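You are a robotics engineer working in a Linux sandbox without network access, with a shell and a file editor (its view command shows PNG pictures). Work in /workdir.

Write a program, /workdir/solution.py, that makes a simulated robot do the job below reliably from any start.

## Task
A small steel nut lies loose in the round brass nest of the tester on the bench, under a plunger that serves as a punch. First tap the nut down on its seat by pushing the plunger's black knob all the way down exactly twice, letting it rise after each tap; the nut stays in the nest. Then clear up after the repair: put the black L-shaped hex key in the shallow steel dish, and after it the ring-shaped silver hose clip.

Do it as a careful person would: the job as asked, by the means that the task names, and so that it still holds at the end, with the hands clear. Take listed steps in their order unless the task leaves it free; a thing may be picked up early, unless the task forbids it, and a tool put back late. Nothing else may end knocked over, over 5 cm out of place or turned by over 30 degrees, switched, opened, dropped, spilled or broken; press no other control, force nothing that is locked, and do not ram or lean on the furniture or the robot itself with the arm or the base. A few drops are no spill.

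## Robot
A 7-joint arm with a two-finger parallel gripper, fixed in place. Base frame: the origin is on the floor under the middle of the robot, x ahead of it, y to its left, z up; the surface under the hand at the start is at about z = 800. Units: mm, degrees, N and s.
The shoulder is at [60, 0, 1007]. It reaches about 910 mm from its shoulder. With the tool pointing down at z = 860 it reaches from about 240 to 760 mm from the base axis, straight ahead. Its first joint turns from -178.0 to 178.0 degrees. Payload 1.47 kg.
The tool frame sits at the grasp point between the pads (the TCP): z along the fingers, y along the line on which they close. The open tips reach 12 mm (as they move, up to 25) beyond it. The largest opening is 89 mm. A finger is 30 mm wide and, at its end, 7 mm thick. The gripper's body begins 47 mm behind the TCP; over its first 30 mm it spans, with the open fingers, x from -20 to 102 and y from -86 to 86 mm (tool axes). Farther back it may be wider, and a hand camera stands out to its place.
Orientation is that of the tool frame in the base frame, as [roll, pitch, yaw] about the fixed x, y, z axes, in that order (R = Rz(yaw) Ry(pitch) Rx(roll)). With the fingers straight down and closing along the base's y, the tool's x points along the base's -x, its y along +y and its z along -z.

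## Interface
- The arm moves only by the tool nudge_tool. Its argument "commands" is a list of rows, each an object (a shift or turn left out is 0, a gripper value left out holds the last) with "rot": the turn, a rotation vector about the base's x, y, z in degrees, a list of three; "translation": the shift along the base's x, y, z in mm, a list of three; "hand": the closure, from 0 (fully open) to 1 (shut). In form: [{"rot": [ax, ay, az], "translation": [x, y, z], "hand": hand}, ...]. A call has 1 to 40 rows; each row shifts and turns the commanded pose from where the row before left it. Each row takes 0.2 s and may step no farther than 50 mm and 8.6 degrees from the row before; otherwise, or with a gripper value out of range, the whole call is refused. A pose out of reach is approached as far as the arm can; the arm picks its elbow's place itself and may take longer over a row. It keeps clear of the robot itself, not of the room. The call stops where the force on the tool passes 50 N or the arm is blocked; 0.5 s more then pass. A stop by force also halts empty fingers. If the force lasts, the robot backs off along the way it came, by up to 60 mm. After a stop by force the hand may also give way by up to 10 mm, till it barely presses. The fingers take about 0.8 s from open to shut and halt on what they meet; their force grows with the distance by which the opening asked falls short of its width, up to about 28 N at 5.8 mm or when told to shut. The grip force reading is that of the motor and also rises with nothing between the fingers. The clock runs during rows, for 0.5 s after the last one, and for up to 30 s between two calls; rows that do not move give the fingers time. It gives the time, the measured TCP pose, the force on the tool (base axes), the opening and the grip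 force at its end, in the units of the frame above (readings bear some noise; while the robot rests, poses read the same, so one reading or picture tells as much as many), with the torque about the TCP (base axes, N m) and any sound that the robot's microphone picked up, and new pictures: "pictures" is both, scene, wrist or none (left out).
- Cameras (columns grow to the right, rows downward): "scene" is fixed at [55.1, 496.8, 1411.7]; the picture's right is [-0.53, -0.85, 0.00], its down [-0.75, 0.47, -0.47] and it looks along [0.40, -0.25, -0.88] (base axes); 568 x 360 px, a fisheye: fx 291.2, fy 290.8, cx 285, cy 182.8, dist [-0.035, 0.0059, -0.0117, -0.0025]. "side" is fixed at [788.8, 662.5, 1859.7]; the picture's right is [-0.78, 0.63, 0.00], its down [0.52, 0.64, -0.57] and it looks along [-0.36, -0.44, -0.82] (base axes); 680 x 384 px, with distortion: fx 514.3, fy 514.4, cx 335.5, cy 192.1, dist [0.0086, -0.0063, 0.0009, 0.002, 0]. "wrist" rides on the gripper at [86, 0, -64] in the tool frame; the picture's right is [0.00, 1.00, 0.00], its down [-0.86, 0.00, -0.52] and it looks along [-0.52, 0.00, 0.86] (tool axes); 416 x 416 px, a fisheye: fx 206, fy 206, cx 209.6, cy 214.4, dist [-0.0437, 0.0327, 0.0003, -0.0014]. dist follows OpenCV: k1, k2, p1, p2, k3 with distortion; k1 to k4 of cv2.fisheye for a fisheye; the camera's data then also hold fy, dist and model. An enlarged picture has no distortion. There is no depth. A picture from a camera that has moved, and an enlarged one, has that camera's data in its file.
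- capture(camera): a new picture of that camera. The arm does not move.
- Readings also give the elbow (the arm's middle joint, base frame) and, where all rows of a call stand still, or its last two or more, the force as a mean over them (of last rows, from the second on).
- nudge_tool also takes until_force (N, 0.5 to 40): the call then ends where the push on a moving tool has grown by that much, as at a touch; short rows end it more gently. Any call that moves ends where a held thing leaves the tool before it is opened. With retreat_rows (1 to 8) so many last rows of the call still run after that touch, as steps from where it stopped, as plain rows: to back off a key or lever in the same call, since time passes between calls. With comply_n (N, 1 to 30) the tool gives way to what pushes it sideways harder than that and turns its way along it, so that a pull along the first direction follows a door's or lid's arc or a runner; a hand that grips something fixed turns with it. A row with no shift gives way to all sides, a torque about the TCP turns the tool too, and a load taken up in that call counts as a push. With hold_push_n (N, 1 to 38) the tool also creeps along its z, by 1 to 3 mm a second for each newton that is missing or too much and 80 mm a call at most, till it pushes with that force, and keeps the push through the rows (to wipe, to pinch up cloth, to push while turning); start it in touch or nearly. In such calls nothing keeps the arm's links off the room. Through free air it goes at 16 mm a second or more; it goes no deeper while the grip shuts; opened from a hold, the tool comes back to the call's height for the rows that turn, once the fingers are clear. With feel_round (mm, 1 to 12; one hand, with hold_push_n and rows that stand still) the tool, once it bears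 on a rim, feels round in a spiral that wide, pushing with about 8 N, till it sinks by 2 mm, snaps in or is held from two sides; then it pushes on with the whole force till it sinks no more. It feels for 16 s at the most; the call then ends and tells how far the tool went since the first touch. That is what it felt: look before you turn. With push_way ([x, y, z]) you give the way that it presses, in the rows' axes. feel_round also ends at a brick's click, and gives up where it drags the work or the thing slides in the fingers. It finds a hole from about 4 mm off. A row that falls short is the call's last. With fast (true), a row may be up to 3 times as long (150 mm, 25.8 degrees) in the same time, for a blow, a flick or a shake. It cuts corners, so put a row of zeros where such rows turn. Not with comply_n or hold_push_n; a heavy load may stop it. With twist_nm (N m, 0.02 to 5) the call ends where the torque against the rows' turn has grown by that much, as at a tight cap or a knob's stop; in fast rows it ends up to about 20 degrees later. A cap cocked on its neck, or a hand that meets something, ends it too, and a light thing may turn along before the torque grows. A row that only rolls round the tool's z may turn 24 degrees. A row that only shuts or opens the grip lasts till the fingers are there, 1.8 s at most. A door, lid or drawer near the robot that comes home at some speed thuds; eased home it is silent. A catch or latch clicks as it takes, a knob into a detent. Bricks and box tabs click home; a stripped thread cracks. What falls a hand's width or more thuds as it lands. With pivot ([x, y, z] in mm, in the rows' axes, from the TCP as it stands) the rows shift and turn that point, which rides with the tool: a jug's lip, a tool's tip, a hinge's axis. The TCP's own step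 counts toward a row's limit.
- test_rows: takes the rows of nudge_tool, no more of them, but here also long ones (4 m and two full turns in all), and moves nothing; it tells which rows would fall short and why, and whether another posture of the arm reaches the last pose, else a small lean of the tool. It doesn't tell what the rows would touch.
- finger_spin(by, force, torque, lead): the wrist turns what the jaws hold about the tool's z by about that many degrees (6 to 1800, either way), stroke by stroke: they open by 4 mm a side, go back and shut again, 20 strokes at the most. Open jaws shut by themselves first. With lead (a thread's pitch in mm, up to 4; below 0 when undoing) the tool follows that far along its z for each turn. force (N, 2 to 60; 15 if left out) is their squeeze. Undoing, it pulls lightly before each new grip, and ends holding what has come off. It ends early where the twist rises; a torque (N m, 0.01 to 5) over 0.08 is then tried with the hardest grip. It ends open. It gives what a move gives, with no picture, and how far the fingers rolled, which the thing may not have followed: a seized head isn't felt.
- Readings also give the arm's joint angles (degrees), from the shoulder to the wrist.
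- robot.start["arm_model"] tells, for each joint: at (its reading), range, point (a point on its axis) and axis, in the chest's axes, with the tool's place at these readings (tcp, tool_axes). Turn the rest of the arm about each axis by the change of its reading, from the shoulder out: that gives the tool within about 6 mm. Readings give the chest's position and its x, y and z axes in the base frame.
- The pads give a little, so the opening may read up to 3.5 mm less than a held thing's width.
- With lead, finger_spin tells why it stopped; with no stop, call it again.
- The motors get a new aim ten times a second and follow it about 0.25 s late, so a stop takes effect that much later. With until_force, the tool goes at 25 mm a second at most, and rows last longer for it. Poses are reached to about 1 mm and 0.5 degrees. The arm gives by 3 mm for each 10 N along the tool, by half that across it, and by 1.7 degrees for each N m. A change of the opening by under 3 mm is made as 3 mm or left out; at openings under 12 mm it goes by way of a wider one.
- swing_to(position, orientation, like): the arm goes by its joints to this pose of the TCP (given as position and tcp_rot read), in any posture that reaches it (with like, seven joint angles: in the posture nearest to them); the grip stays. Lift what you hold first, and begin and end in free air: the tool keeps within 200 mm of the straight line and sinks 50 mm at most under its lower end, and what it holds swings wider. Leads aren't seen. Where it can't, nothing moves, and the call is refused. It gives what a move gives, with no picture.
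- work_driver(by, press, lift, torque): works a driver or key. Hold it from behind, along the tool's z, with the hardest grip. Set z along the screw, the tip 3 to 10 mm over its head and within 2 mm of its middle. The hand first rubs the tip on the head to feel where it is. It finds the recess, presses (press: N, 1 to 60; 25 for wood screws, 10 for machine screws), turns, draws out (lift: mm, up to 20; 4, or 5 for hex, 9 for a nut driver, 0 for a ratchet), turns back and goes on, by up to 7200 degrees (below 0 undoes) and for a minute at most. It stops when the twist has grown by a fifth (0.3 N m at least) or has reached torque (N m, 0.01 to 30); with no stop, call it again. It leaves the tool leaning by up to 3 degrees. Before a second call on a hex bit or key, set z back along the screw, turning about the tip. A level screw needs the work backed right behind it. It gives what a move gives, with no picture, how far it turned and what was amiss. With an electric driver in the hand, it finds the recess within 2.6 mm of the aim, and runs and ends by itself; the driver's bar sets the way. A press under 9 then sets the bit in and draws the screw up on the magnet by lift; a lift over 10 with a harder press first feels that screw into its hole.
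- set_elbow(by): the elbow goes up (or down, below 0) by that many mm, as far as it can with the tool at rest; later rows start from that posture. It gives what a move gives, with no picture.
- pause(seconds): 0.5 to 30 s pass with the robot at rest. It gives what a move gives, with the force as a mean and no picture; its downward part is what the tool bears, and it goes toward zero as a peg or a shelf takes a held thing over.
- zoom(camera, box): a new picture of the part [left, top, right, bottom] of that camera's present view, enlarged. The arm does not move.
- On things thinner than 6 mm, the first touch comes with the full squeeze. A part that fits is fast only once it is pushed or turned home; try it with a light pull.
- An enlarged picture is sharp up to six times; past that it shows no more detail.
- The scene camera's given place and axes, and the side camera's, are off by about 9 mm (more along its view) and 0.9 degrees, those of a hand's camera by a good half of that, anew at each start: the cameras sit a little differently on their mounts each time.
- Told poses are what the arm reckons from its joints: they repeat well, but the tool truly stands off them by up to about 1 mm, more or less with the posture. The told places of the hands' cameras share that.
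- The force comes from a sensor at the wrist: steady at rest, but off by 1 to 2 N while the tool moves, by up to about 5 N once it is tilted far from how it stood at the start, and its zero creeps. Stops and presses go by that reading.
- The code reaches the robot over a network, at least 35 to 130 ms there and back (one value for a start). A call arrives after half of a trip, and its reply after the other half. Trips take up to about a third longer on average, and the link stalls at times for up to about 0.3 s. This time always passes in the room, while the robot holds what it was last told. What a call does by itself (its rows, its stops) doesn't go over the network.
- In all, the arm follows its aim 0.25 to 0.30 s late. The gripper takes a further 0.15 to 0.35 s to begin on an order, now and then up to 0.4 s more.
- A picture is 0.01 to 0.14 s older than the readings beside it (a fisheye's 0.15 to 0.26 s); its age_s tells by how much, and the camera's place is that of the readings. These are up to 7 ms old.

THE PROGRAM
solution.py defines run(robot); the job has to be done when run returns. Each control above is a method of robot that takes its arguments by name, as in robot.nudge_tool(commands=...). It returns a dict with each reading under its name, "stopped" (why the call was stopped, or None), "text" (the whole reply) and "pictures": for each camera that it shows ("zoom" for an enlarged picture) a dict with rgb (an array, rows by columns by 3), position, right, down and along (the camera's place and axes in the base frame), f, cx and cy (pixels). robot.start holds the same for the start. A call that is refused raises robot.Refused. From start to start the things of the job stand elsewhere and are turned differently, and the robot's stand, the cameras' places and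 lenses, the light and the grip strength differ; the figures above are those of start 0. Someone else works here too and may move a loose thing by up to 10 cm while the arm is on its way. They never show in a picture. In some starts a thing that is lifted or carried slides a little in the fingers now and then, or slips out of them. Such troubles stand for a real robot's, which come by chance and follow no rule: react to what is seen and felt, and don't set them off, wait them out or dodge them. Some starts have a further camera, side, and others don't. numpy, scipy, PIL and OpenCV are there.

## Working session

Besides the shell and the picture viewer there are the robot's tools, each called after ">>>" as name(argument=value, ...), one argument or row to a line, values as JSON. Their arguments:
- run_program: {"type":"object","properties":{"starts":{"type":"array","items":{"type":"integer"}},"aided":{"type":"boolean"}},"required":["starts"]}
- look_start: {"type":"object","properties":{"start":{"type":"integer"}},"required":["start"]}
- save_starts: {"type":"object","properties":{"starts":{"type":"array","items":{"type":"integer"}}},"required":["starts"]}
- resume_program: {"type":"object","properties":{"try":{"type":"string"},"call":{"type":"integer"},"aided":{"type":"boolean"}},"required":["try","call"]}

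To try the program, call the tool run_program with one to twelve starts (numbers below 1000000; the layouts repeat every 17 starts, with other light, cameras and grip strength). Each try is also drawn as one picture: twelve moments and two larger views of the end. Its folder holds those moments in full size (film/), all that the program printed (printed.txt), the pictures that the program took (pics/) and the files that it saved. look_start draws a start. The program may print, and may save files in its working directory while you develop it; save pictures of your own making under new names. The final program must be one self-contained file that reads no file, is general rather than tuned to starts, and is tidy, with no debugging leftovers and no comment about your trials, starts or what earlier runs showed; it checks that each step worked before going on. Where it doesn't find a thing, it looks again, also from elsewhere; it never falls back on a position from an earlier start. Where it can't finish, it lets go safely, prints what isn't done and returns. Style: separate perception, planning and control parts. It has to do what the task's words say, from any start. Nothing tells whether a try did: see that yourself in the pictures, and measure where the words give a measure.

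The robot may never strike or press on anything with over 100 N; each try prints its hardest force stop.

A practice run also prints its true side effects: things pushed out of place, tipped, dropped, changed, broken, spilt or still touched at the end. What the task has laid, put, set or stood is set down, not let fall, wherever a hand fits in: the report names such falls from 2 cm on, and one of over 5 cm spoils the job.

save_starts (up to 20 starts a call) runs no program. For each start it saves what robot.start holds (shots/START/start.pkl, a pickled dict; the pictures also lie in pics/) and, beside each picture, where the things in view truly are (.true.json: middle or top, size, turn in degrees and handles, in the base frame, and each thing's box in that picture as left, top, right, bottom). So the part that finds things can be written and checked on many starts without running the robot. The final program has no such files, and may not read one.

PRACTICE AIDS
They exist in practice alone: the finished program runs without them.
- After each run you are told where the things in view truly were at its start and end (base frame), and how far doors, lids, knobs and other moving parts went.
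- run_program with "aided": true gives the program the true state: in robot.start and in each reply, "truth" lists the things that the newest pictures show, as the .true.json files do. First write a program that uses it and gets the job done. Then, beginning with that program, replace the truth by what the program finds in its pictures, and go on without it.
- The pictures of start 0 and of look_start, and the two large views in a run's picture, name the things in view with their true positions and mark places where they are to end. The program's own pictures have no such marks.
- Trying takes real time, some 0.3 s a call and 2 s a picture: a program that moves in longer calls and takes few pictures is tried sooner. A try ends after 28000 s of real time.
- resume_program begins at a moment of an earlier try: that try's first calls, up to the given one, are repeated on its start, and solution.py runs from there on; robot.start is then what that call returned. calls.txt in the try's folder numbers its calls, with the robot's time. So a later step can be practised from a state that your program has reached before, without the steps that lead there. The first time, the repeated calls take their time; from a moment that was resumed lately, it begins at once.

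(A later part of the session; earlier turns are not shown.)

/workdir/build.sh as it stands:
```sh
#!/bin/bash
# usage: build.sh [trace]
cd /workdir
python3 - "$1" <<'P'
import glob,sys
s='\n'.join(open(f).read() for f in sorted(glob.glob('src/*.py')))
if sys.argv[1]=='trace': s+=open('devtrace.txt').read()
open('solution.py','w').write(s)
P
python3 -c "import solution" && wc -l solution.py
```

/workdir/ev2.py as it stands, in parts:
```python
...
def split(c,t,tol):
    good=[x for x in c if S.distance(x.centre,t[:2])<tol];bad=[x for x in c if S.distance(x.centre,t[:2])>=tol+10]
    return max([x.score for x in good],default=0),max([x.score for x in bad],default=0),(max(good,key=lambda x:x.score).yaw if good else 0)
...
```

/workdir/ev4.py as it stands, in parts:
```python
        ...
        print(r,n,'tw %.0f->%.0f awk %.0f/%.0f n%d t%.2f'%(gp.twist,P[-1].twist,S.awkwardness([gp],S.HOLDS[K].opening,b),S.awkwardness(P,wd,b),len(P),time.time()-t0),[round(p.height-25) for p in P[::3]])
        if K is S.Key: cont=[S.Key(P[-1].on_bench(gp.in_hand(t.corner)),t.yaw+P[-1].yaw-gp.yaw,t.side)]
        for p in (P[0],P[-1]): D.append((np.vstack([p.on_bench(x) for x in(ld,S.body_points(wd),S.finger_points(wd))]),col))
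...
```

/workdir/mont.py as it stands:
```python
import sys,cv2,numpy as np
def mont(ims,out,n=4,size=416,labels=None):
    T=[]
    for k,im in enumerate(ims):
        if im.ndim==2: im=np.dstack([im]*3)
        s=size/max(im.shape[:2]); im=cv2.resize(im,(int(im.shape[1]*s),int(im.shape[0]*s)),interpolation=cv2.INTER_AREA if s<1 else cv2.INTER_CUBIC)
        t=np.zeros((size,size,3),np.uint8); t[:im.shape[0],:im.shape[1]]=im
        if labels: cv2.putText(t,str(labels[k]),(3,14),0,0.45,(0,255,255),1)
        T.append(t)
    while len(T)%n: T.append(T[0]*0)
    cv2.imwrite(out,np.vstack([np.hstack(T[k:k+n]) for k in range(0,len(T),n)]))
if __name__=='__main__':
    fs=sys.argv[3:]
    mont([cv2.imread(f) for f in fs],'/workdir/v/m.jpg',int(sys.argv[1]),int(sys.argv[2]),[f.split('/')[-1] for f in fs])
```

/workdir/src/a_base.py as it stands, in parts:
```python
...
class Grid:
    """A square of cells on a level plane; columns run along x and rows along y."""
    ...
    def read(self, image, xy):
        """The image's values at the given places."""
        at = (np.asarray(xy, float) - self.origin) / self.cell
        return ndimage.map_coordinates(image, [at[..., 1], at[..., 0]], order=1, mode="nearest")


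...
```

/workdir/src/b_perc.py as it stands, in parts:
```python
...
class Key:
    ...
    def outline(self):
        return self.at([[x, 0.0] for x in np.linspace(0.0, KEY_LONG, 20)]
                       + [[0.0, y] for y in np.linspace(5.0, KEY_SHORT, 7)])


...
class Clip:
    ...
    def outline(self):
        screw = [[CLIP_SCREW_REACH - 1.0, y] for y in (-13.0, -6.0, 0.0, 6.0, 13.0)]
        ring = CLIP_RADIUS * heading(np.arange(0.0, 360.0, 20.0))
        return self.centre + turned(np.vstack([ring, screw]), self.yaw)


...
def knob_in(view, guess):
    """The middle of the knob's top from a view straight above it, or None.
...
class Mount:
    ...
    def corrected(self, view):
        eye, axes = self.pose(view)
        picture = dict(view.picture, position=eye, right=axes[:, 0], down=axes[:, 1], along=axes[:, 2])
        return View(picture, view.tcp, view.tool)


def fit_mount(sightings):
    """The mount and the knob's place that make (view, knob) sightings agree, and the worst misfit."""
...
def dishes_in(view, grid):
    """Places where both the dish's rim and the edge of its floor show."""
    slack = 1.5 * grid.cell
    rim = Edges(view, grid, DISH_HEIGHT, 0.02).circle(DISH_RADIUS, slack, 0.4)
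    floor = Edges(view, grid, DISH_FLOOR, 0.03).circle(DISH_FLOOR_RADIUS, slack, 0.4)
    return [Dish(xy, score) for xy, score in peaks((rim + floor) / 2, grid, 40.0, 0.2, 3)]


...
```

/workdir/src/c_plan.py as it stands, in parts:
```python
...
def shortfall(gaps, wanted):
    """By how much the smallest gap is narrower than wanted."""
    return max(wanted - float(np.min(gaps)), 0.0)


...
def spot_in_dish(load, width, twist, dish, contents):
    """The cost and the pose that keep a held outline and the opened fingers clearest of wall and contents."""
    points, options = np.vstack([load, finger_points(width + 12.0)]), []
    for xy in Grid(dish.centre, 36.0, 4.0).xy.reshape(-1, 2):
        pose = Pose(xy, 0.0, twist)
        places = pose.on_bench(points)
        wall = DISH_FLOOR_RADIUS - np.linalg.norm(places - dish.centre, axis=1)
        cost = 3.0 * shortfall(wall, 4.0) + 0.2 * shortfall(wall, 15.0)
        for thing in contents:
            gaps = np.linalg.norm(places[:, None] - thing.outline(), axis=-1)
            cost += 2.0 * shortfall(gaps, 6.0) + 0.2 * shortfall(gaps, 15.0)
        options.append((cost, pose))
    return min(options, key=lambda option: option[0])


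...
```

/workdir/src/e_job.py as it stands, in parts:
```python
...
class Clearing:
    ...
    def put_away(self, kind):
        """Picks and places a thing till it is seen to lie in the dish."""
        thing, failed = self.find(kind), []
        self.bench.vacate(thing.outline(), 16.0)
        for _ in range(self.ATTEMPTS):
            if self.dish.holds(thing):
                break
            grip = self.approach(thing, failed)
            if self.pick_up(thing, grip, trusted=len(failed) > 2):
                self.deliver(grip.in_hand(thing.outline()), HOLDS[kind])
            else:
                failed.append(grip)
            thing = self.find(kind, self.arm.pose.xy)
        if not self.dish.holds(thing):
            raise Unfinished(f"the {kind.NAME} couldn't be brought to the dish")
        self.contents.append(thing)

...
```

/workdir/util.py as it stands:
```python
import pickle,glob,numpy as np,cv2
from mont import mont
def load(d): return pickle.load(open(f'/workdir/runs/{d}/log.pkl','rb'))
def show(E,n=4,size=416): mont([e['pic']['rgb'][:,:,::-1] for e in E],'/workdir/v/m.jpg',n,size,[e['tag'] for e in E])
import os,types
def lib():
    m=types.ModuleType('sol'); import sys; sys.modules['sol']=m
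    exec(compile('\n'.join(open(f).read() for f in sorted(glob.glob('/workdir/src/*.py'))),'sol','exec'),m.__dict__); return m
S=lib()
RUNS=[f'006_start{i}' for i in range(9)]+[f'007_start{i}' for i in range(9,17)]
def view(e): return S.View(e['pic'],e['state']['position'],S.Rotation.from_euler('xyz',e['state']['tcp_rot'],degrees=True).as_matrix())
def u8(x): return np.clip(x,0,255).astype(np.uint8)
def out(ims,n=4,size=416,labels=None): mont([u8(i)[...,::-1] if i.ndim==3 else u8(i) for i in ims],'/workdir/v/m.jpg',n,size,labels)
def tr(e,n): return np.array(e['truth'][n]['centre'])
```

View /workdir/v/m.jpg

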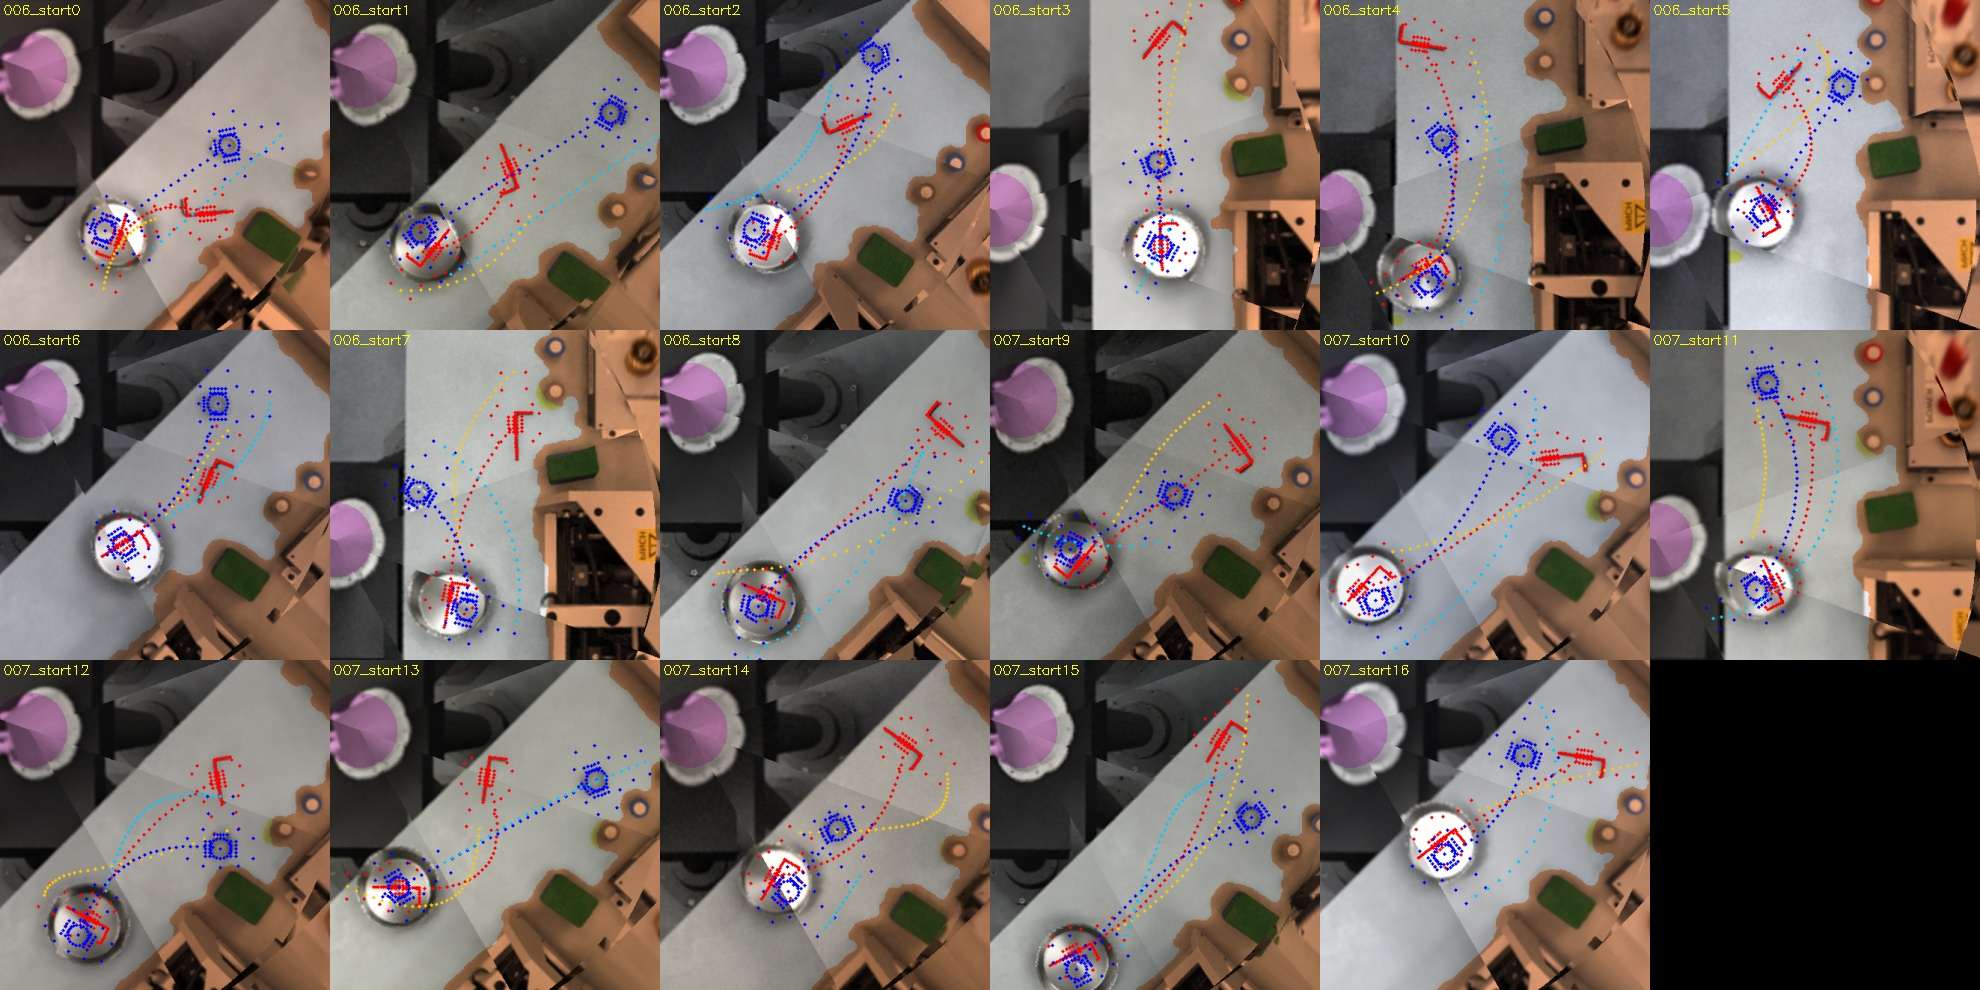

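```bash
cd /workdir && python3 - <<'E'
s=open('src/c_plan.py').read()
s=s.replace('''            gaps = np.linalg.norm(places[:, None] - thing.outline(), axis=-1)
            cost += 2.0 * shortfall(gaps, 6.0) + 0.2 * shortfall(gaps, 15.0)
''','''            gaps = np.linalg.norm(places[:, None] - outline, axis=-1)
            cost += 2.0 * shortfall(gaps, 6.0) + 0.2 * shortfall(gaps, 15.0)
            cost += 2.0 * shortfall(np.linalg.norm(xy - outline, axis=1), width / 2 + 3.0)
''').replace("        for thing in contents:","        for outline in contents:")
open('src/c_plan.py','w').write(s)
s=open('src/e_job.py').read()
s=s.replace("self.contents.append(thing)","self.contents.append(thing.outline())")
open('src/e_job.py','w').write(s)
E
sed -i 's/t.side)\]/t.side).outline()]/' ev4.py; ./build.sh trace
```

```text
1148 solution.py
```

>>> run_program(
  starts=[17,20,22],
)

```text
start 17: the program ran to its end; ended at 209 s after 123 calls; force stops 0; side effects: hex key was dropped, not set down; hex key was let fall 21 cm into its place; picture: runs/008_start17/film.png
truly, at the start (base frame, mm): tester plunger middle [728.0, 318.0, 1006.0], slid to -0.0 (shut 0.0, open 62.0); hex key middle [420.0, 279.0, 802.0], turned 174.0 degrees; steel parts dish middle [235.0, 339.0, 821.0], turned -148.0 degrees; hose clip middle [459.0, 158.0, 806.0], turned -100.0 degrees
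truly, at the end (base frame, mm): tester plunger middle [728.0, 318.0, 1006.0], slid to -0.0 (shut 0.0, open 62.0); hex key middle [260.0, 343.0, 816.0], turned 128.0 degrees; steel parts dish middle [235.0, 339.0, 821.0], turned -148.0 degrees; hose clip middle [212.0, 316.0, 820.0], turned -40.0 degrees; sponge middle [552.0, 339.0, 816.0]
truly, parts that move: tester plunger slides from 0 (shut) to 62 (open) mm: -0 at the start, -0 to 62 on the way, -0 at the end; tester reset button slides from 0 (shut) to 4 (open) mm: -0 at the start, -0 to -0 on the way, -0 at the end; tester power switch turns from 0 (shut) to 90 (open) degrees: 0 at the start, 0 to 0 on the way, 0 at the end; tester air valve turns from 0 (shut) to 90 (open) degrees: 0 at the start, 0 to 0 on the way, 0 at the end; kitchen scale tare button slides from 0 (shut) to 2 (open) mm: -0 at the start, -0 to -0 on the way, -0 at the end
Done: the nut is tapped twice, and the hex key and the hose clip lie in the dish.

start 20: the program ran to its end; ended at 166 s after 106 calls; force stops 0; side effects: none; picture: runs/008_start20/film.png
truly, at the start (base frame, mm): tester plunger middle [690.0, -240.0, 1006.0], slid to -0.0 (shut 0.0, open 62.0); hex key middle [399.0, -330.0, 802.0], turned -51.0 degrees; steel parts dish middle [403.0, 76.0, 821.0], turned 15.0 degrees; hose clip middle [387.0, -85.0, 806.0], turned 149.0 degrees
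truly, at the end (base frame, mm): tester plunger middle [690.0, -240.0, 1006.0], slid to -0.0 (shut 0.0, open 62.0); hex key middle [397.0, 76.0, 816.0], turned -89.0 degrees; steel parts dish middle [403.0, 76.0, 821.0], turned 15.0 degrees; hose clip middle [421.0, 91.0, 820.0], turned 160.0 degrees; sponge middle [580.0, -100.0, 816.0]
truly, parts that move: tester plunger slides from 0 (shut) to 62 (open) mm: -0 at the start, -0 to 62 on the way, -0 at the end; tester reset button slides from 0 (shut) to 4 (open) mm: -0 at the start, -0 to -0 on the way, -0 at the end; tester power switch turns from 0 (shut) to 90 (open) degrees: 0 at the start, 0 to 0 on the way, 0 at the end; tester air valve turns from 0 (shut) to 90 (open) degrees: 0 at the start, 0 to 0 on the way, 0 at the end; kitchen scale tare button slides from 0 (shut) to 2 (open) mm: -0 at the start, -0 to -0 on the way, -0 at the end
Done: the nut is tapped twice, and the hex key and the hose clip lie in the dish.

start 22: the program ran to its end; ended at 179 s after 105 calls; force stops 0; side effects: none; picture: runs/008_start22/film.png
truly, at the start (base frame, mm): tester plunger middle [640.0, -240.0, 1006.0], slid to -0.0 (shut 0.0, open 62.0); hex key middle [305.0, -261.0, 802.0], turned 131.0 degrees; steel parts dish middle [269.0, 9.0, 821.0], turned 17.0 degrees; hose clip middle [427.0, -246.0, 806.0], turned -37.0 degrees
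truly, at the end (base frame, mm): tester plunger middle [640.0, -240.0, 1006.0], slid to -0.0 (shut 0.0, open 62.0); hex key middle [269.0, 13.0, 816.0], turned 77.0 degrees; steel parts dish middle [269.0, 9.0, 821.0], turned 17.0 degrees; hose clip middle [256.0, -1.0, 820.0], turned -24.0 degrees; sponge middle [530.0, -100.0, 816.0]; moulded cap middle [495.0, -250.0, 811.0], turned -90.0 degrees
truly, parts that move: tester plunger slides from 0 (shut) to 62 (open) mm: -0 at the start, -0 to 62 on the way, -0 at the end; tester reset button slides from 0 (shut) to 4 (open) mm: -0 at the start, -0 to -0 on the way, -0 at the end; tester power switch turns from 0 (shut) to 90 (open) degrees: 0 at the start, 0 to 0 on the way, 0 at the end; tester air valve turns from 0 (shut) to 90 (open) degrees: 0 at the start, 0 to 0 on the way, 0 at the end; kitchen scale tare button slides from 0 (shut) to 2 (open) mm: -0 at the start, -0 to -0 on the way, -0 at the end
Done: the nut is tapped twice, and the hex key and the hose clip lie in the dish.
```

```bash
cd /workdir && cut -c1-230 runs/008_start17/trace.txt | sed -n '1,150p'
```

```text
1 swing 0  t 2.8 [ 412.9  246.8 1270.4] [-180.  -45.   35.] F [-0.8  0.1  0.2] w 88.8 [ 35 -36   0 119   0  52   0] 
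2 nudge 2  t 3.8 [ 410.9  246.6 1270. ] [180. -45.  35.] F [-0.5  0.3  0.4] w 88.8 [ 35 -36   0 120   0  51   0] 
3 capture pic 0
4 nudge 8  t 6.0 [ 489.    -0.6 1269.6] [180. -45.   0.] F [-0.7 -0.1 -0.1] w 88.8 [ 14 -37  -9 119 -11  52   7] 
5 capture pic 1
6 nudge 8  t 8.3 [ 411.2 -246.8 1269.7] [180. -45. -35.] F [-0.7 -0.6 -0.4] w 88.8 [ -6 -39 -18 119 -23  55  16] 
7 capture pic 2
* knob_candidates [_,_,_] -> [[ 729.  315. 1088.]]
8 test_rows ['stopped', 'text', 'every row is in reach', 'pictures'] every row is in reach
* reaches [Pose([ 436.  -236.2],464.85,-0.00,45.00),Pose([642.9 -35.2],413.39,-0.00,45.00),Pose([714 -> True
9 nudge 22  t 14.4 [ 714.   308.4 1162.8] [180. -45.  26.] F [-0.5  0.3  0.5] w 88.8 [29 19 -4 81  2 35 -2] 
10 zoom pic 3
* knob_in [ 729.  315. 1088.] -> [ 729.7  315.6 1091.6]
11 test_rows ['stopped', 'text', 'every row is in reach', 'pictures'] every row is in reach
* reaches [Pose([713.5 317.9],365.56,-7.14,45.00),Pose([708.2 346.7],376.42,-28.57,45.00),Pose([701. -> True
12 nudge 8  t 16.8 [ 701.2  375.5 1188.2] [-143.  -27.  -29.] F [-0.7  0.4  0.3] w 88.8 [ 37  24 -10  69   7  42  46] 
13 zoom pic 4
* knob_in [ 729.7  315.6 1091.6] -> [ 727.9  317.5 1089.7]
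14 test_rows ['stopped', 'text', 'every row is in reach', 'pictures'] every row is in reach
* reaches [Pose([704.1 366.1],389.18,-42.86,45.00),Pose([710.5 337.5],394.87,-21.43,45.00),Pose([715 -> True
15 nudge 8  t 19.3 [ 714.9  309.4 1201. ] [180. -45.  26.] F [-1.   0.3  0.2] w 88.8 [28 20 -4 74  2 41 -1] 
16 zoom pic 5
* knob_in [ 729.7  315.6 1091.6] -> [ 729.9  314.7 1092.6]
17 test_rows ['stopped', 'text', 'every row is in reach', 'pictures'] every row is in reach
* reaches [Pose([721.9 301.7],398.66,7.14,45.00),Pose([740.4 279.3],392.97,28.57,45.00),Pose([758.1  -> True
18 nudge 8  t 21.6 [ 757.9  255.7 1187.5] [142. -27.  80.] F [-0.7  0.2  0.5] w 88.8 [ 21  24  -1  69   1  42 -50] 
19 zoom pic 6
* knob_in [ 729.7  315.6 1091.6] -> [ 731.2  317.1 1093. ]
20 test_rows ['stopped', 'text', 'every row is in reach', 'pictures'] every row is in reach
* reaches [Pose([752.3 263.8],382.75,42.86,45.00),Pose([734.3 286.9],369.16,21.43,45.00),Pose([715.6 -> True
21 nudge 8  t 24.0 [ 715.4  309.1 1156.1] [179. -45.  26.] F [-0.7  0.5  0.2] w 88.8 [31 19 -7 82  3 34 -2] 
22 zoom pic 7
* knob_in [ 729.7  315.6 1091.6] -> [ 729.8  316.2 1091.2]
* fit_mount [[_,[ 727.9  317.5 1089.7]],[_,[ 729.9  314.7 1092.6]],[_,[ 731.2  317.1 1093. ]],[_,[ 729 -> [Mount([ 1.  -3.3  5.2],[0.1 0.3 1.1]),[ 732.1  323.4 1088.4],1.48]
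23 nudge 1  t 25.9 [ 715.4  309.1 1156.3] [179. -45.  26.] F [-0.8  0.5  0.3] w 0.0 [31 19 -7 82  3 34 -2] 
24 nudge 2  t 27.0 [ 724.8  320.4 1134.1] [180. -45.  26.] F [-0.8  0.1  0.1] w 0.0 [31 22 -6 81  4 32 -2] 
25 nudge 10  t 29.6 [ 724.6  320.2 1071.9] [180. -45.  26.] F [-0.4  0.1  4.5] w 0.0 [31 23 -6 90  4 22 -3] 
26 nudge 2  t 30.5 [ 724.9  320.3 1065.9] [180. -45.  26.] F [-1.  -0.2  5.2] w 0.0 [31 24 -6 90  5 21 -3] 
27 nudge 2  t 31.5 [ 724.7  320.3 1059. ] [180. -45.  26.] F [-0.6 -0.2  5.5] w 0.0 [30 24 -6 91  5 20 -3] 
28 nudge 2  t 32.5 [ 724.8  320.2 1053.7] [180. -45.  26.] F [-1.3 -0.1  6.2] w 0.0 [30 24 -5 92  5 19 -3] 
29 nudge 2  t 33.5 [ 724.6  320.1 1053.6] [180. -46.  26.] F [-3.4 -1.  11.6] w 0.0 [30 24 -5 92  5 18 -3] 
30 nudge 2  t 34.4 [ 724.4  320.  1053.4] [180. -46.  26.] F [-4.8 -1.3 17.5] w 0.0 [30 24 -5 93  5 17 -3] 
31 nudge 12  t 37.4 [ 725.3  320.3 1134.6] [180. -45.  26.] F [-0.9  0.2  0.4] w 0.0 [30 22 -6 81  4 32 -2] 
* push  -> True
32 nudge 3  t 38.6 [ 690.5  303.5 1164.1] [180. -45.  26.] F [-1.1  0.   0.3] w 0.0 [31 14 -6 88  2 33 -2] 
33 zoom pic 8
* knob_in [ 732.1  323.4 1088.4] -> [ 731.   322.9 1088.7]
* has_risen  -> True
34 nudge 3  t 39.9 [ 725.1  320.5 1133.7] [180. -45.  26.] F [-0.8  0.5  0. ] w 0.0 [30 22 -5 81  3 32 -2] 
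35 nudge 10  t 42.4 [ 725.4  320.  1071.8] [180. -45.  26.] F [-0.9  0.4  4.5] w 0.0 [30 24 -5 90  4 22 -3] 
36 nudge 2  t 43.4 [ 725.3  319.9 1065.7] [180. -45.  26.] F [-0.8 -0.1  4.5] w 0.0 [30 24 -5 90  4 21 -3] 
37 nudge 2  t 44.4 [ 725.5  319.8 1058.9] [180. -45.  26.] F [-0.8  0.3  5.4] w 0.0 [30 24 -4 91  4 20 -3] 
38 nudge 2  t 45.4 [ 725.4  319.7 1053.8] [180. -45.  26.] F [-1.  -0.1  6.2] w 0.0 [30 24 -4 92  4 19 -3] 
39 nudge 2  t 46.3 [ 725.2  319.5 1053.7] [180. -46.  26.] F [-3.  -1.2 11.9] w 0.0 [30 24 -4 92  4 18 -3] 
40 nudge 2  t 47.3 [ 724.9  319.4 1053.5] [180. -46.  26.] F [-4.4 -1.7 17.8] w 0.0 [30 24 -4 93  4 17 -3] 
41 nudge 12  t 50.3 [ 724.9  320.2 1134.7] [180. -45.  26.] F [-0.9  0.3 -0.1] w 0.0 [29 22 -5 81  3 32 -2] 
* push  -> True
42 nudge 3  t 51.5 [ 690.5  303.7 1164.6] [180. -45.  26.] F [-0.8  0.2  0.2] w 0.0 [30 14 -5 88  2 33 -1] 
43 zoom pic 9
* knob_in [ 732.1  323.4 1088.4] -> [ 731.1  323.1 1088.4]
* has_risen  -> True
44 nudge 21  t 56.4 [ 318.  -151.3 1210.9] [-180.   -0.  -30.] F [-0.2  0.2 -0.2] w 0.0 [  8 -31 -22 101 -12 107  14] 
45 capture pic 10
46 nudge 5  t 58.0 [ 358.7  -11.6 1210.6] [180.  -0.  -2.] F [-0.2  0.4 -0.6] w 0.0 [ 17 -28 -12 102  -6 106   7] 
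47 capture pic 11
48 nudge 5  t 59.8 [ 329.   129.8 1210.2] [180.  -0.  26.] F [-0.1  0.7 -0.1] w 0.0 [ 29 -27  -2 102  -1 105   1] 
49 capture pic 12
50 nudge 5  t 61.5 [ 236.1  241.3 1210. ] [-180.    0.   54.] F [-0.1  0.4 -0.1] w 0.0 [ 39 -28   9 102   4 106  -6] 
51 capture pic 13
52 nudge 5  t 63.2 [ 102.1  296.2 1210.5] [180.  -0.  82.] F [-0.1  0.2 -0.3] w 0.0 [ 49 -30  20 102  10 107 -13] 
53 capture pic 14
* likely_places Dish [_,_,_,5] None -> [[240.4 343.6],[83.  46.2],[109.4 -17.3]]
54 nudge 6  t 65.9 [ 209.9  285.3 1075.1] [-180.   -0.   62.] F [-0.5  0.1 -0.4] w 0.0 [ 43 -32  14 127   8  84  -8] 
55 zoom pic 15
* sighted Dish [240.4 343.6] -> Dish([234.4 342.1],0.76)
* likely_places Key [_,_,_,5] -> [[418.4 277.4],[415.6 448.4]]
56 nudge 6  t 73.2 [ 366.8  237.5 1075.7] [180.   0.  38.] F [-0.4  0.3 -0.3] w 0.0 [ 30 -18   6 117   2  81  -2] 
57 zoom pic 16
* sighted Key [418.4 277.4] -> Key([380.  301.3],352.95,-1,0.88)
58 nudge 18  t 78.7 [ 402.9  297.9 1075.9] [180.  -0. 173.] F [-0.1  0.2 -0.3] w 0.0 [  42   -5    0  104    0   80 -132] 
59 set_e 0  t 79.5 [ 402.8  297.8 1076. ] [180.   0. 173.] F [ 0.   0.3 -0.3] w 0.0 [  41   -5    0  104    0   80 -132] 
60 test_rows ['stopped', 'text', 'every row is in reach', 'pictures'] every row is in reach
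* reaches [Pose([402.9 298.5],238.57,131.91,0.00),Pose([402.9 298.5],129.29,131.91,0.00),Pose([402.9 -> True
* approach Key([380.  301.3],352.95,-1,0.88) [] -> Pose([402.9 298.5],275.00,131.91,0.00)
61 nudge 1  t 81.0 [ 402.8  297.8 1076. ] [180.   0. 173.] F [ 0.1  0.2 -0.3] w 28.0 [  41   -5    0  104    0   80 -132] 
62 nudge 5  t 82.5 [402.4 297.8 914.8] [-180.   -0.  173.] F [ 0.   0.4 -0.2] w 28.0 [  41    0    0  125    0   54 -132] 
63 nudge 18 3.0 t 87.4 [402.2 298.4 825.1] [180.   0. 173.] F [-0.1  0.   0.1] w 28.0 [  40   10    1  131    0   39 -132] STOP stopped in row 14: the force on the tool changed by as much as was asked; the commanded pose now lies 
* touch_down 0.00 3.00 -> 0.10
64 capture pic 17
* key_lies_at Key([380.  301.3],352.95,-1,0.88) -> False
* pick_up Key([380.  301.3],352.95,-1,0.88) Pose([402.9 298.5],275.00,131.91,0.00) -> False
65 nudge 10  t 90.1 [ 402.3  297.5 1074.8] [180.   0. 173.] F [-0.3  0.4 -0.1] w 28.0 [  38   -5    2  105    0   80 -132] 
66 nudge 18  t 94.3 [ 353.   256.  1074.9] [180.  -0.  41.] F [ 0.   0.3 -0.5] w 28.0 [ 26 -18  12 117   4  80  -3] 
67 zoom pic 18
* sighted Key [402.2 298.4] -> Key([379.5 301.5],353.14,-1,0.90)
68 nudge 18  t 99.5 [ 419.8  296.8 1074.6] [-180.   -0.  173.] F [-0.1  0.4 -0.5] w 28.0 [  35   -2    4  102    0   80 -134] 
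69 set_e 0  t 100.4 [ 419.8  296.7 1074.7] [180.  -0. 173.] F [-0.3  0.3 -0.4] w 28.0 [  35   -2    4  102    0   80 -134] 
70 test_rows ['stopped', 'text', 'every row is in reach', 'pictures'] every row is in reach
* reaches [Pose([420.2 296.6],238.57,133.67,0.00),Pose([420.2 296.6],129.29,133.67,0.00),Pose([420.2 -> True
* approach Key([379.5 301.5],353.14,-1,0.90) [Pose([402.9 298.5],275.00,131.91,0.00)] -> Pose([420.2 296.6],275.00,133.67,0.00)
71 nudge 1  t 101.2 [ 419.8  296.7 1074.7] [180.  -0. 173.] F [-0.1  0.3 -0.4] w 28.0 [  35   -2    4  102    0   80 -134] 
72 nudge 5  t 102.8 [419.9 296.6 915.1] [-180.   -0.  173.] F [ 0.1  0.2 -0.4] w 28.0 [  35    3    5  123    0   55 -134] 
73 nudge 18 3.0 t 107.7 [420.3 297.1 824.9] [-180.   -0.  173.] F [-0.6  0.2  0.4] w 28.0 [  38   12    1  128    0   40 -134] STOP stopped in row 14: the force on the tool changed by as much as was asked; the commanded pose now l
* touch_down 0.00 3.00 -> -0.10
74 capture pic 19
* key_lies_at Key([379.5 301.5],353.14,-1,0.90) -> True
75 nudge 2  t 108.7 [420.4 297.3 824.9] [-180.    0.  173.] F [-1.6 -0.5  3.7] w 28.0 [  38   12    1  128    0   40 -134] 
76 nudge 1  t 110.7 [421.  296.9 824.9] [-180.    0.  173.] F [-0.7 -1.6  5.6] w 6.0 [  38   12    1  128    0   40 -134] 
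* pick_up Key([379.5 301.5],353.14,-1,0.90) Pose([420.2 296.6],275.00,133.67,0.00) -> True
* carry_path Pose([420.3 297.1],22.40,133.63,-0.00) arr 6.00 -> [Pose([420.3 297.1],47.00,133.63,0.00),Pose([321.1 330.4],85.00,109.83,0.00),Pose([238.4 358.1],85.00,90.00,0.00),12]
77 nudge 4  t 112.7 [419.8 296.2 847. ] [-180.    0.  173.] F [ 0.   0.1 -0.9] w 6.0 [  38    9    2  127    0   44 -134] 
78 nudge 12 10.0 t 121.8 [238.3 357.3 884.8] [180.   0. 154.] F [-0.2  0.3 -0.5] w 6.0 [ 49  -7  15 139   2  48 -92] 
79 capture pic 20
* sighted Dish [234.4 342.1] -> None
80 nudge 8  t 124.1 [ 238.8  356.8 1075.2] [180.   0. 154.] F [ 0.1  0.2 -0.8] w 0.0 [ 48 -16  13 115   4  80 -94] STOP stopped in row 8: the held thing left the tool; the commanded pose is now the measured one thud
81 nudge 2  t 125.1 [ 238.8  356.9 1075.2] [180.   0. 154.] F [ 0.1  0.2 -0.7] w 0.0 [ 48 -16  13 115   4  80 -94] 
82 nudge 13  t 128.3 [ 204.9  284.2 1075. ] [180.   0.  63.] F [ 0.1  0.3 -0.3] w 0.0 [ 33 -34  22 127  12  85 -13] 
83 zoom pic 21
* sighted Dish [234.4 342.1] -> Dish([234.4 342.1],0.75)
* sighted Dish [234.4 342.1] -> Dish([234.4 342.1],0.75)
* dish_is_below  -> True
84 nudge 13  t 131.7 [ 238.4  357.7 1075.2] [-180.    0.  153.] F [ 0.   0.2 -0.3] w 0.0 [ 48 -16  13 115   4  81 -93] 
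85 nudge 33 4.0 t 142.2 [238.2 358.1 843.2] [-180.    0.  153.] F [-0.6  0.   0.5] w 0.0 [ 48  -2  16 141   1  41 -90] STOP stopped in row 28: the force on the tool changed by as much as was asked; the commanded pose now lies on t
* touch_down 14.00 4.00 -> 4.20
86 nudge 1  t 143.3 [238.4 358.3 844.1] [-180.    0.  153.] F [-0.2  0.4  2.1] w 12.0 [ 48  -2  16 141   1  41 -90] 
87 nudge 9  t 145.7 [ 238.5  358.  1076. ] [-180.    0.  153.] F [-0.3  0.1 -0.7] w 12.0 [ 47 -16  14 115   4  80 -93] 
88 nudge 13  t 148.9 [ 209.9  300.2 1075.4] [180.  -0.  63.] F [ 0.   0.3 -0.4] w 12.0 [ 32 -31  23 125  12  84 -12] 
89 zoom pic 22
* sighted Dish [238.2 358.1] -> Dish([233.7 343.1],0.75)
* sighted Key [238.2 358.1] -> Key([222.4 373.7],304.27,1,0.79)
* likely_places Clip [_,_,_,5] -> [[459.  160.2],[170.4 371.6]]
90 nudge 8  t 153.8 [ 399.2  136.2 1075.2] [-180.    0.   22.] F [ 0.4  0.4 -0.4] w 12.0 [ 13 -22   7 121   3  81  -3] 
91 zoom pic 23
* sighted Clip [459.  160.2] -> Clip([469.5 158.8],170.00,0.82)
92 nudge 5  t 156.1 [ 469.7  159.  1075. ] [-180.    0.  -10.] F [-0.1  0.2 -0.1] w 12.0 [  8  -8  12 108   2  80  30] 
93 set_e 0  t 157.0 [ 469.5  159.1 1074.9] [-180.    0.  -10.] F [-0.1  0.2 -0.2] w 12.0 [  8  -8  12 108   2  80  30] 
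94 test_rows ['stopped', 'text', 'every row is in reach', 'pictures'] every row is in reach
* reaches [Pose([469.5 158.8],238.57,-31.20,0.00),Pose([469.5 158.8],129.29,-31.20,0.00),Pose([469.5 -> True
* approach Clip([469.5 158.8],170.00,0.82) [] -> Pose([469.5 158.8],275.00,-31.20,0.00)
95 nudge 1  t 158.6 [ 469.8  159.9 1074.7] [-180.    0.  -10.] F [ 0.1  0.1 -0.4] w 63.6 [  8  -8  12 108   2  80  30] 
96 nudge 5  t 160.2 [469.  159.4 915. ] [-180.    0.  -10.] F [ 0.3  0.1 -0.1] w 63.6 [  9  -2  12 129   1  54  31] 
97 nudge 18 3.0 t 165.4 [469.6 160.  820.4] [-180.    0.  -10.] F [-0.5  0.2  0.4] w 63.6 [  9   8  12 134  -2  38  33] STOP stopped in row 15: the force on the tool changed by as much as was asked; the commanded pose now lies on 
* touch_down 0.00 3.00 -> -4.60
98 nudge 2  t 166.3 [469.4 159.6 824.5] [-180.    0.  -10.] F [ 0.3 -0.3 -0.5] w 63.6 [  9   7  12 134  -2  38  33] 
99 nudge 1  t 168.2 [469.3 159.6 824.5] [-180.    0.  -10.] F [ 0.4 -0.2 -0.3] w 42.0 [  9   7  12 134  -2  38  33] 
* pick_up Clip([469.5 158.8],170.00,0.82) Pose([469.5 158.8],275.00,-31.20,0.00) -> True
* carry_path Pose([469.6 160. ],24.40,-31.34,-0.00) arr 42.00 -> [Pose([469.6 160. ],47.00,-31.34,0.00),Pose([334.1 248.5],65.43,-30.63,0.00),Pose([213.7 327.1],85.00,-30.00,0.00),18]
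100 nudge 3  t 170.6 [469.9 159.9 847. ] [180.   0. -10.] F [ 0.1  0.2 -0.4] w 30.8 [  9   5  12 133  -2  42  32] STOP stopped in row 3: the held thing left the tool; the commanded pose is now the measured one
101 pause 0  t 172.4 [469.9 159.5 847.1] [180.   0. -10.] F [-0.1  0.1 -0.5] w 0.0 [  9   5  12 133  -2  42  32] 
* still_holds Hold(64.00,4.00,36.00,55.00) -> False
```

```bash
cd /workdir && cat > sh.py <<'E'
from util import *
import sys
E=[]
for a in sys.argv[1:]:
    r,ix=a.split(':');L=load(r)
    for i in ix.split(','): e=dict(L[int(i)]);e['tag']=r+' '+i;E.append(e)
show(E,min(4,len(E)),416)
E
python3 sh.py 008_start17:4,5,6,7,17,19,20,22; grep -h "fit_mount\|knob_in" runs/008_start2[02]/trace.txt | sed 's/.*->//'; grep -h "sighted\|key_lies" runs/008_start2[02]/trace.txt
```

```text
 [ 691.3 -241.2 1098.2]
 [ 688.6 -245.3 1097.2]
 [ 691.  -241.1 1099.9]
 [ 691.2 -236.6 1096.5]
 [ 690.9 -241.3 1098.1]
 [Mount([-5.4  0.5  8.6],[-0.1 -0.  -0.1]),[ 692.6 -242.8 1088.5],1.47]
 [ 691.8 -242.5 1088.3]
 [ 691.8 -242.5 1087.9]
 [ 642.1 -236.2 1096.7]
 [ 641.5 -240.8 1098.7]
 [ 642.3 -236.4 1097.6]
 [ 641.4 -234.9 1093.3]
 [ 642.2 -236.4 1096. ]
 [Mount([-3.1  5.1  8.7],[ 0.5  0.1 -0.3]),[ 644.5 -242.6 1088.4],0.88]
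 [ 643.6 -242.5 1087.8]
 [ 643.7 -242.4 1088.1]
* sighted Dish [404.3  76.1] -> Dish([402.8  76.1],0.76)
* sighted Key [ 397.6 -326.3] -> Key([ 413.5 -372.6],128.94,-1,0.90)
* key_lies_at Key([ 413.5 -372.6],128.94,-1,0.90) -> False
* sighted Key [ 388.2 -341.7] -> Key([ 434.3 -302.8],99.97,-1,0.91)
* sighted Key [ 442.6 -254.6] -> Key([ 437.1 -301.3],99.73,-1,0.89)
* key_lies_at Key([ 437.1 -301.3],99.73,-1,0.89) -> True
* sighted Dish [402.8  76.1] -> Dish([401.3  76.1],0.74)
* sighted Dish [386.   71.8] -> Dish([402.5  74.8],0.75)
* sighted Key [386.   71.8] -> Key([385.6  31.5],87.85,-1,0.80)
* sighted Clip [385.5 -94.5] -> Clip([386.2 -93.8],75.00,0.83)
* sighted Dish [402.5  74.8] -> Dish([402.5  76.3],0.74)
* sighted Dish [419.1  82.1] -> Dish([404.1  76.1],0.78)
* sighted Clip [419.1  82.1] -> Clip([419.5  86.6],185.00,0.77)
* sighted Dish [404.1  76.1] -> Dish([402.6  76.1],0.77)
* sighted Key [404.1  76.1] -> Key([385.5  31.5],91.79,-1,0.83)
* sighted Dish [270.8  14.2] -> Dish([270.8   9.7],0.76)
* sighted Key [ 309.6 -260.6] -> Key([ 288.4 -219.6],311.98,-1,0.87)
* key_lies_at Key([ 288.4 -219.6],311.98,-1,0.87) -> False
* sighted Key [ 315.6 -250. ] -> Key([ 268.6 -144.1],318.51,-1,0.84)
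* sighted Key [ 292.2 -187. ] -> Key([ 267.5 -142.7],318.74,-1,0.86)
* key_lies_at Key([ 267.5 -142.7],318.74,-1,0.86) -> True
* sighted Dish [270.8   9.7] -> Dish([269.3   8.2],0.75)
* sighted Dish [283.2   9.5] -> Dish([271.2   9.5],0.77)
* sighted Key [283.2   9.5] -> Key([296.5  51.7],256.75,-1,0.84)
* sighted Clip [ 431.8 -238.5] -> Clip([ 432.5 -246.9],220.00,0.77)
* sighted Dish [271.2   9.5] -> Dish([268.2   8. ],0.71)
* sighted Dish [259.1   1.2] -> Dish([271.1   8.7],0.76)
* sighted Clip [259.1   1.2] -> Clip([260.6   2.4],30.00,0.75)
* sighted Dish [271.1   8.7] -> Dish([271.1   8.7],0.77)
* sighted Key [271.1   8.7] -> Key([296.5  50.8],256.56,-1,0.82)
```

View /workdir/v/m.jpg

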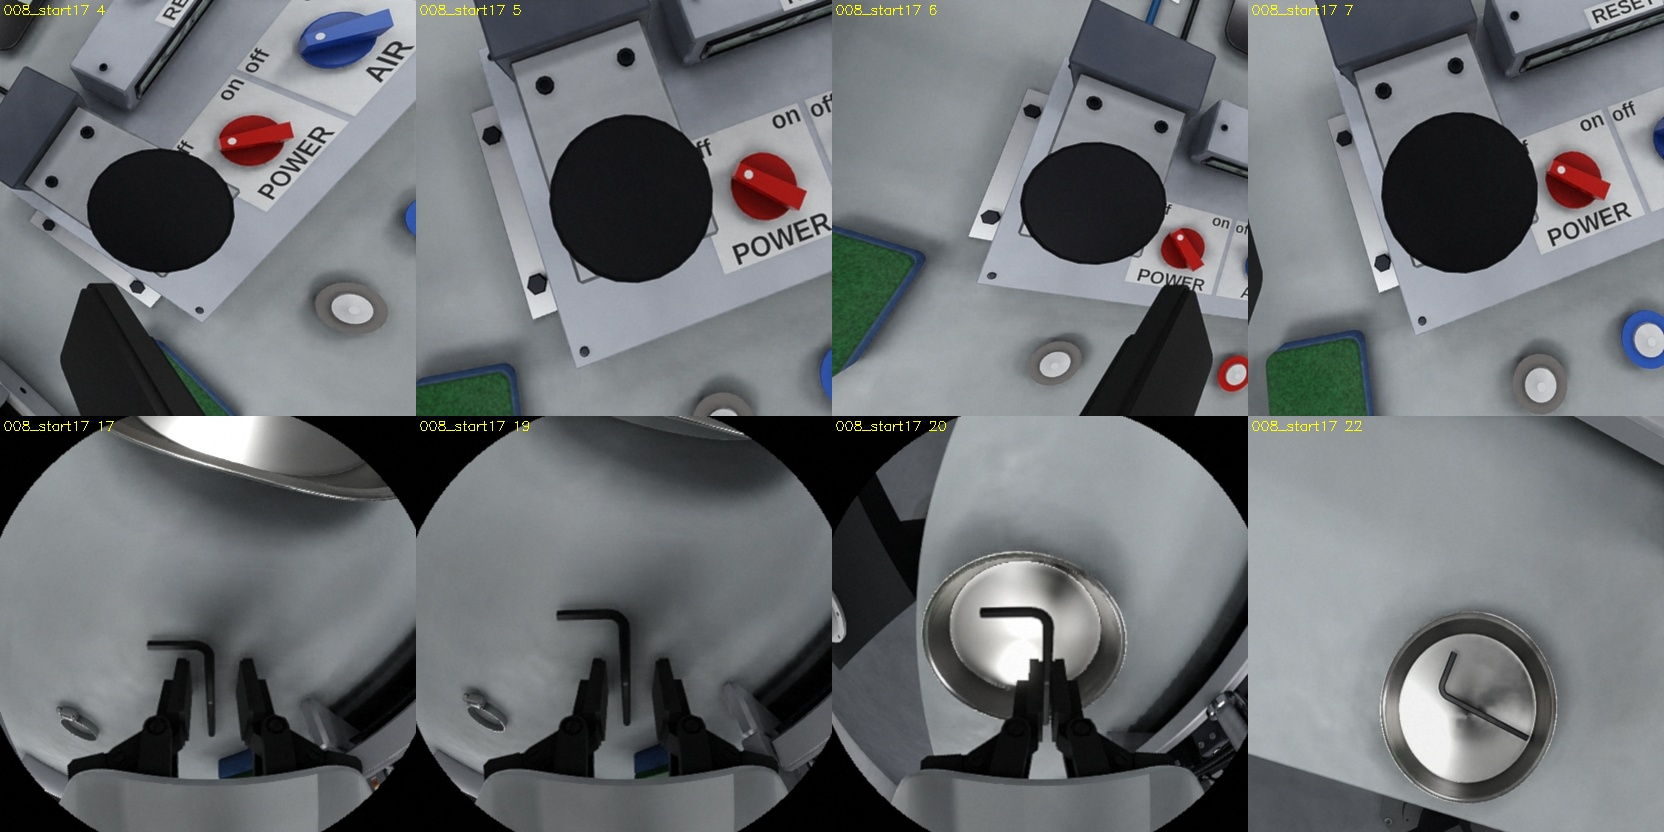

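```bash
cd /workdir && cat > ev5.py <<'E'
from util import *
np.set_printoptions(precision=1,suppress=True)
T={'008_start17':(728,318),'008_start20':(690,-240),'008_start22':(640,-240)}
for R in (23,23.5,23.8,24,24.3):
  S.KNOB_RADIUS=R
  for r,k in T.items():
    L=load(r);k=np.array([*k,1088.])
    s=[(view(e),S.knob_in(view(e),k)) for e in L[4:8]]
    m,kk,mis=S.fit_mount(s);x=''
    if r.endswith('17'):
        x=[(d.centre,round(d.score,2)) for i in (15,20) for d in S.dishes_in(m.corrected(view(L[i])),S.Grid((235,339),190,1.5))[:1]]
    print(R,r,m.shift,m.turn,kk-k,round(mis,2),x)
E
python3 ev5.py; grep -A12 -m1 '"tester plunger"' shots/0/pics/*scene*.true.json | head -30
```

```text
23 008_start17 [ 1.  -3.2  5.2] [0.1 0.3 1. ] [4.1 5.4 0.4] 1.46 [(array([235., 342.]), 0.77), (array([230.5, 345. ]), 0.54)]
23 008_start20 [-5.4  0.5  8.6] [-0.1 -0.  -0.1] [ 2.6 -2.8  0.4] 1.49 
23 008_start22 [-3.1  5.1  8.8] [ 0.5  0.1 -0.3] [ 4.6 -2.6  0.4] 0.96 
23.5 008_start17 [ 0.6 -3.3 -0.3] [0.1 0.3 1.1] [0.4 3.8 0. ] 0.95 [(array([233.5, 342. ]), 0.8), (array([232., 339.]), 0.61)]
23.5 008_start20 [-6.1  0.5  2.9] [-0.1 -0.  -0.1] [-1.5 -1.2  0.2] 0.72 
23.5 008_start22 [-3.7  5.2  3. ] [ 0.5  0.1 -0.3] [ 0.4 -1.   0. ] 0.62 
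23.8 008_start17 [ 0.4 -3.3 -3.5] [0.1 0.3 1.1] [-1.9  2.9 -0.2] 0.86 [(array([233.5, 340.5]), 0.8), (array([232., 339.]), 0.61)]
23.8 008_start20 [-6.5  0.5 -0.5] [-0.1 -0.  -0.1] [-4.  -0.3 -0.1] 0.3 
23.8 008_start22 [-4.1  5.2 -0.3] [ 0.5  0.1 -0.3] [-2.  -0.1 -0.2] 0.5 
24 008_start17 [ 0.2 -3.3 -5.7] [0.1 0.3 1.1] [-3.4  2.2 -0.3] 0.92 [(array([233.5, 340.5]), 0.78), (array([232. , 337.5]), 0.61)]
24 008_start20 [-6.7  0.5 -2.7] [-0.1  0.  -0.1] [-5.6  0.3 -0.2] 0.16 
24 008_start22 [-4.3  5.3 -2.5] [ 0.5  0.1 -0.3] [-3.6  0.4 -0.4] 0.6 
24.3 008_start17 [-0.  -3.4 -9.1] [0.1 0.3 1.1] [-5.7  1.2 -0.5] 1.14 [(array([232. , 340.5]), 0.74), (array([232., 336.]), 0.59)]
24.3 008_start20 [-7.1  0.5 -6.2] [-0.1  0.  -0.1] [-8.1  1.2 -0.4] 0.43 
24.3 008_start22 [-4.6  5.3 -5.9] [ 0.5  0.1 -0.3] [-6.   1.3 -0.6] 1.07 
{"time_s": 0.0, "things": [{"name": "tester plunger", "centre": [728.0, 318.0, 1006.0], "handles": [[728.0, 318.0, 1088.0]], "moves": "slides", "axis": [0.0, 0.0, -1.0], "now": -0.0, "shut_open": [0.0, 62.0], "box": [186, 0, 223, 60]}, {"name": "hex key", "centre": [420.0, 279.0, 802.0], "size": [95.0, 36.0, 5.0], "yaw": 175.0, "tilt": 0, "foot_top_z": [800.0, 805.0], "handles": [[431.0, 293.0, 802.0]], "box": [266, 132, 296, 160]}, {"name": "steel parts dish", "centre": [235.0, 340.0, 821.0], "size": [150.0, 146.0, 42.0], "yaw": -148.0, "tilt": 0, "foot_top_z": [800.0, 842.0], "box": [267, 175, 337, 239]}, {"name": "hose clip", "centre": [459.0, 158.0, 806.0], "size": [42.0, 49.0, 12.0], "yaw": -100.0, "tilt": 0, "foot_top_z": [800.0, 812.0], "box": [302, 108, 320, 123]}]}
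```

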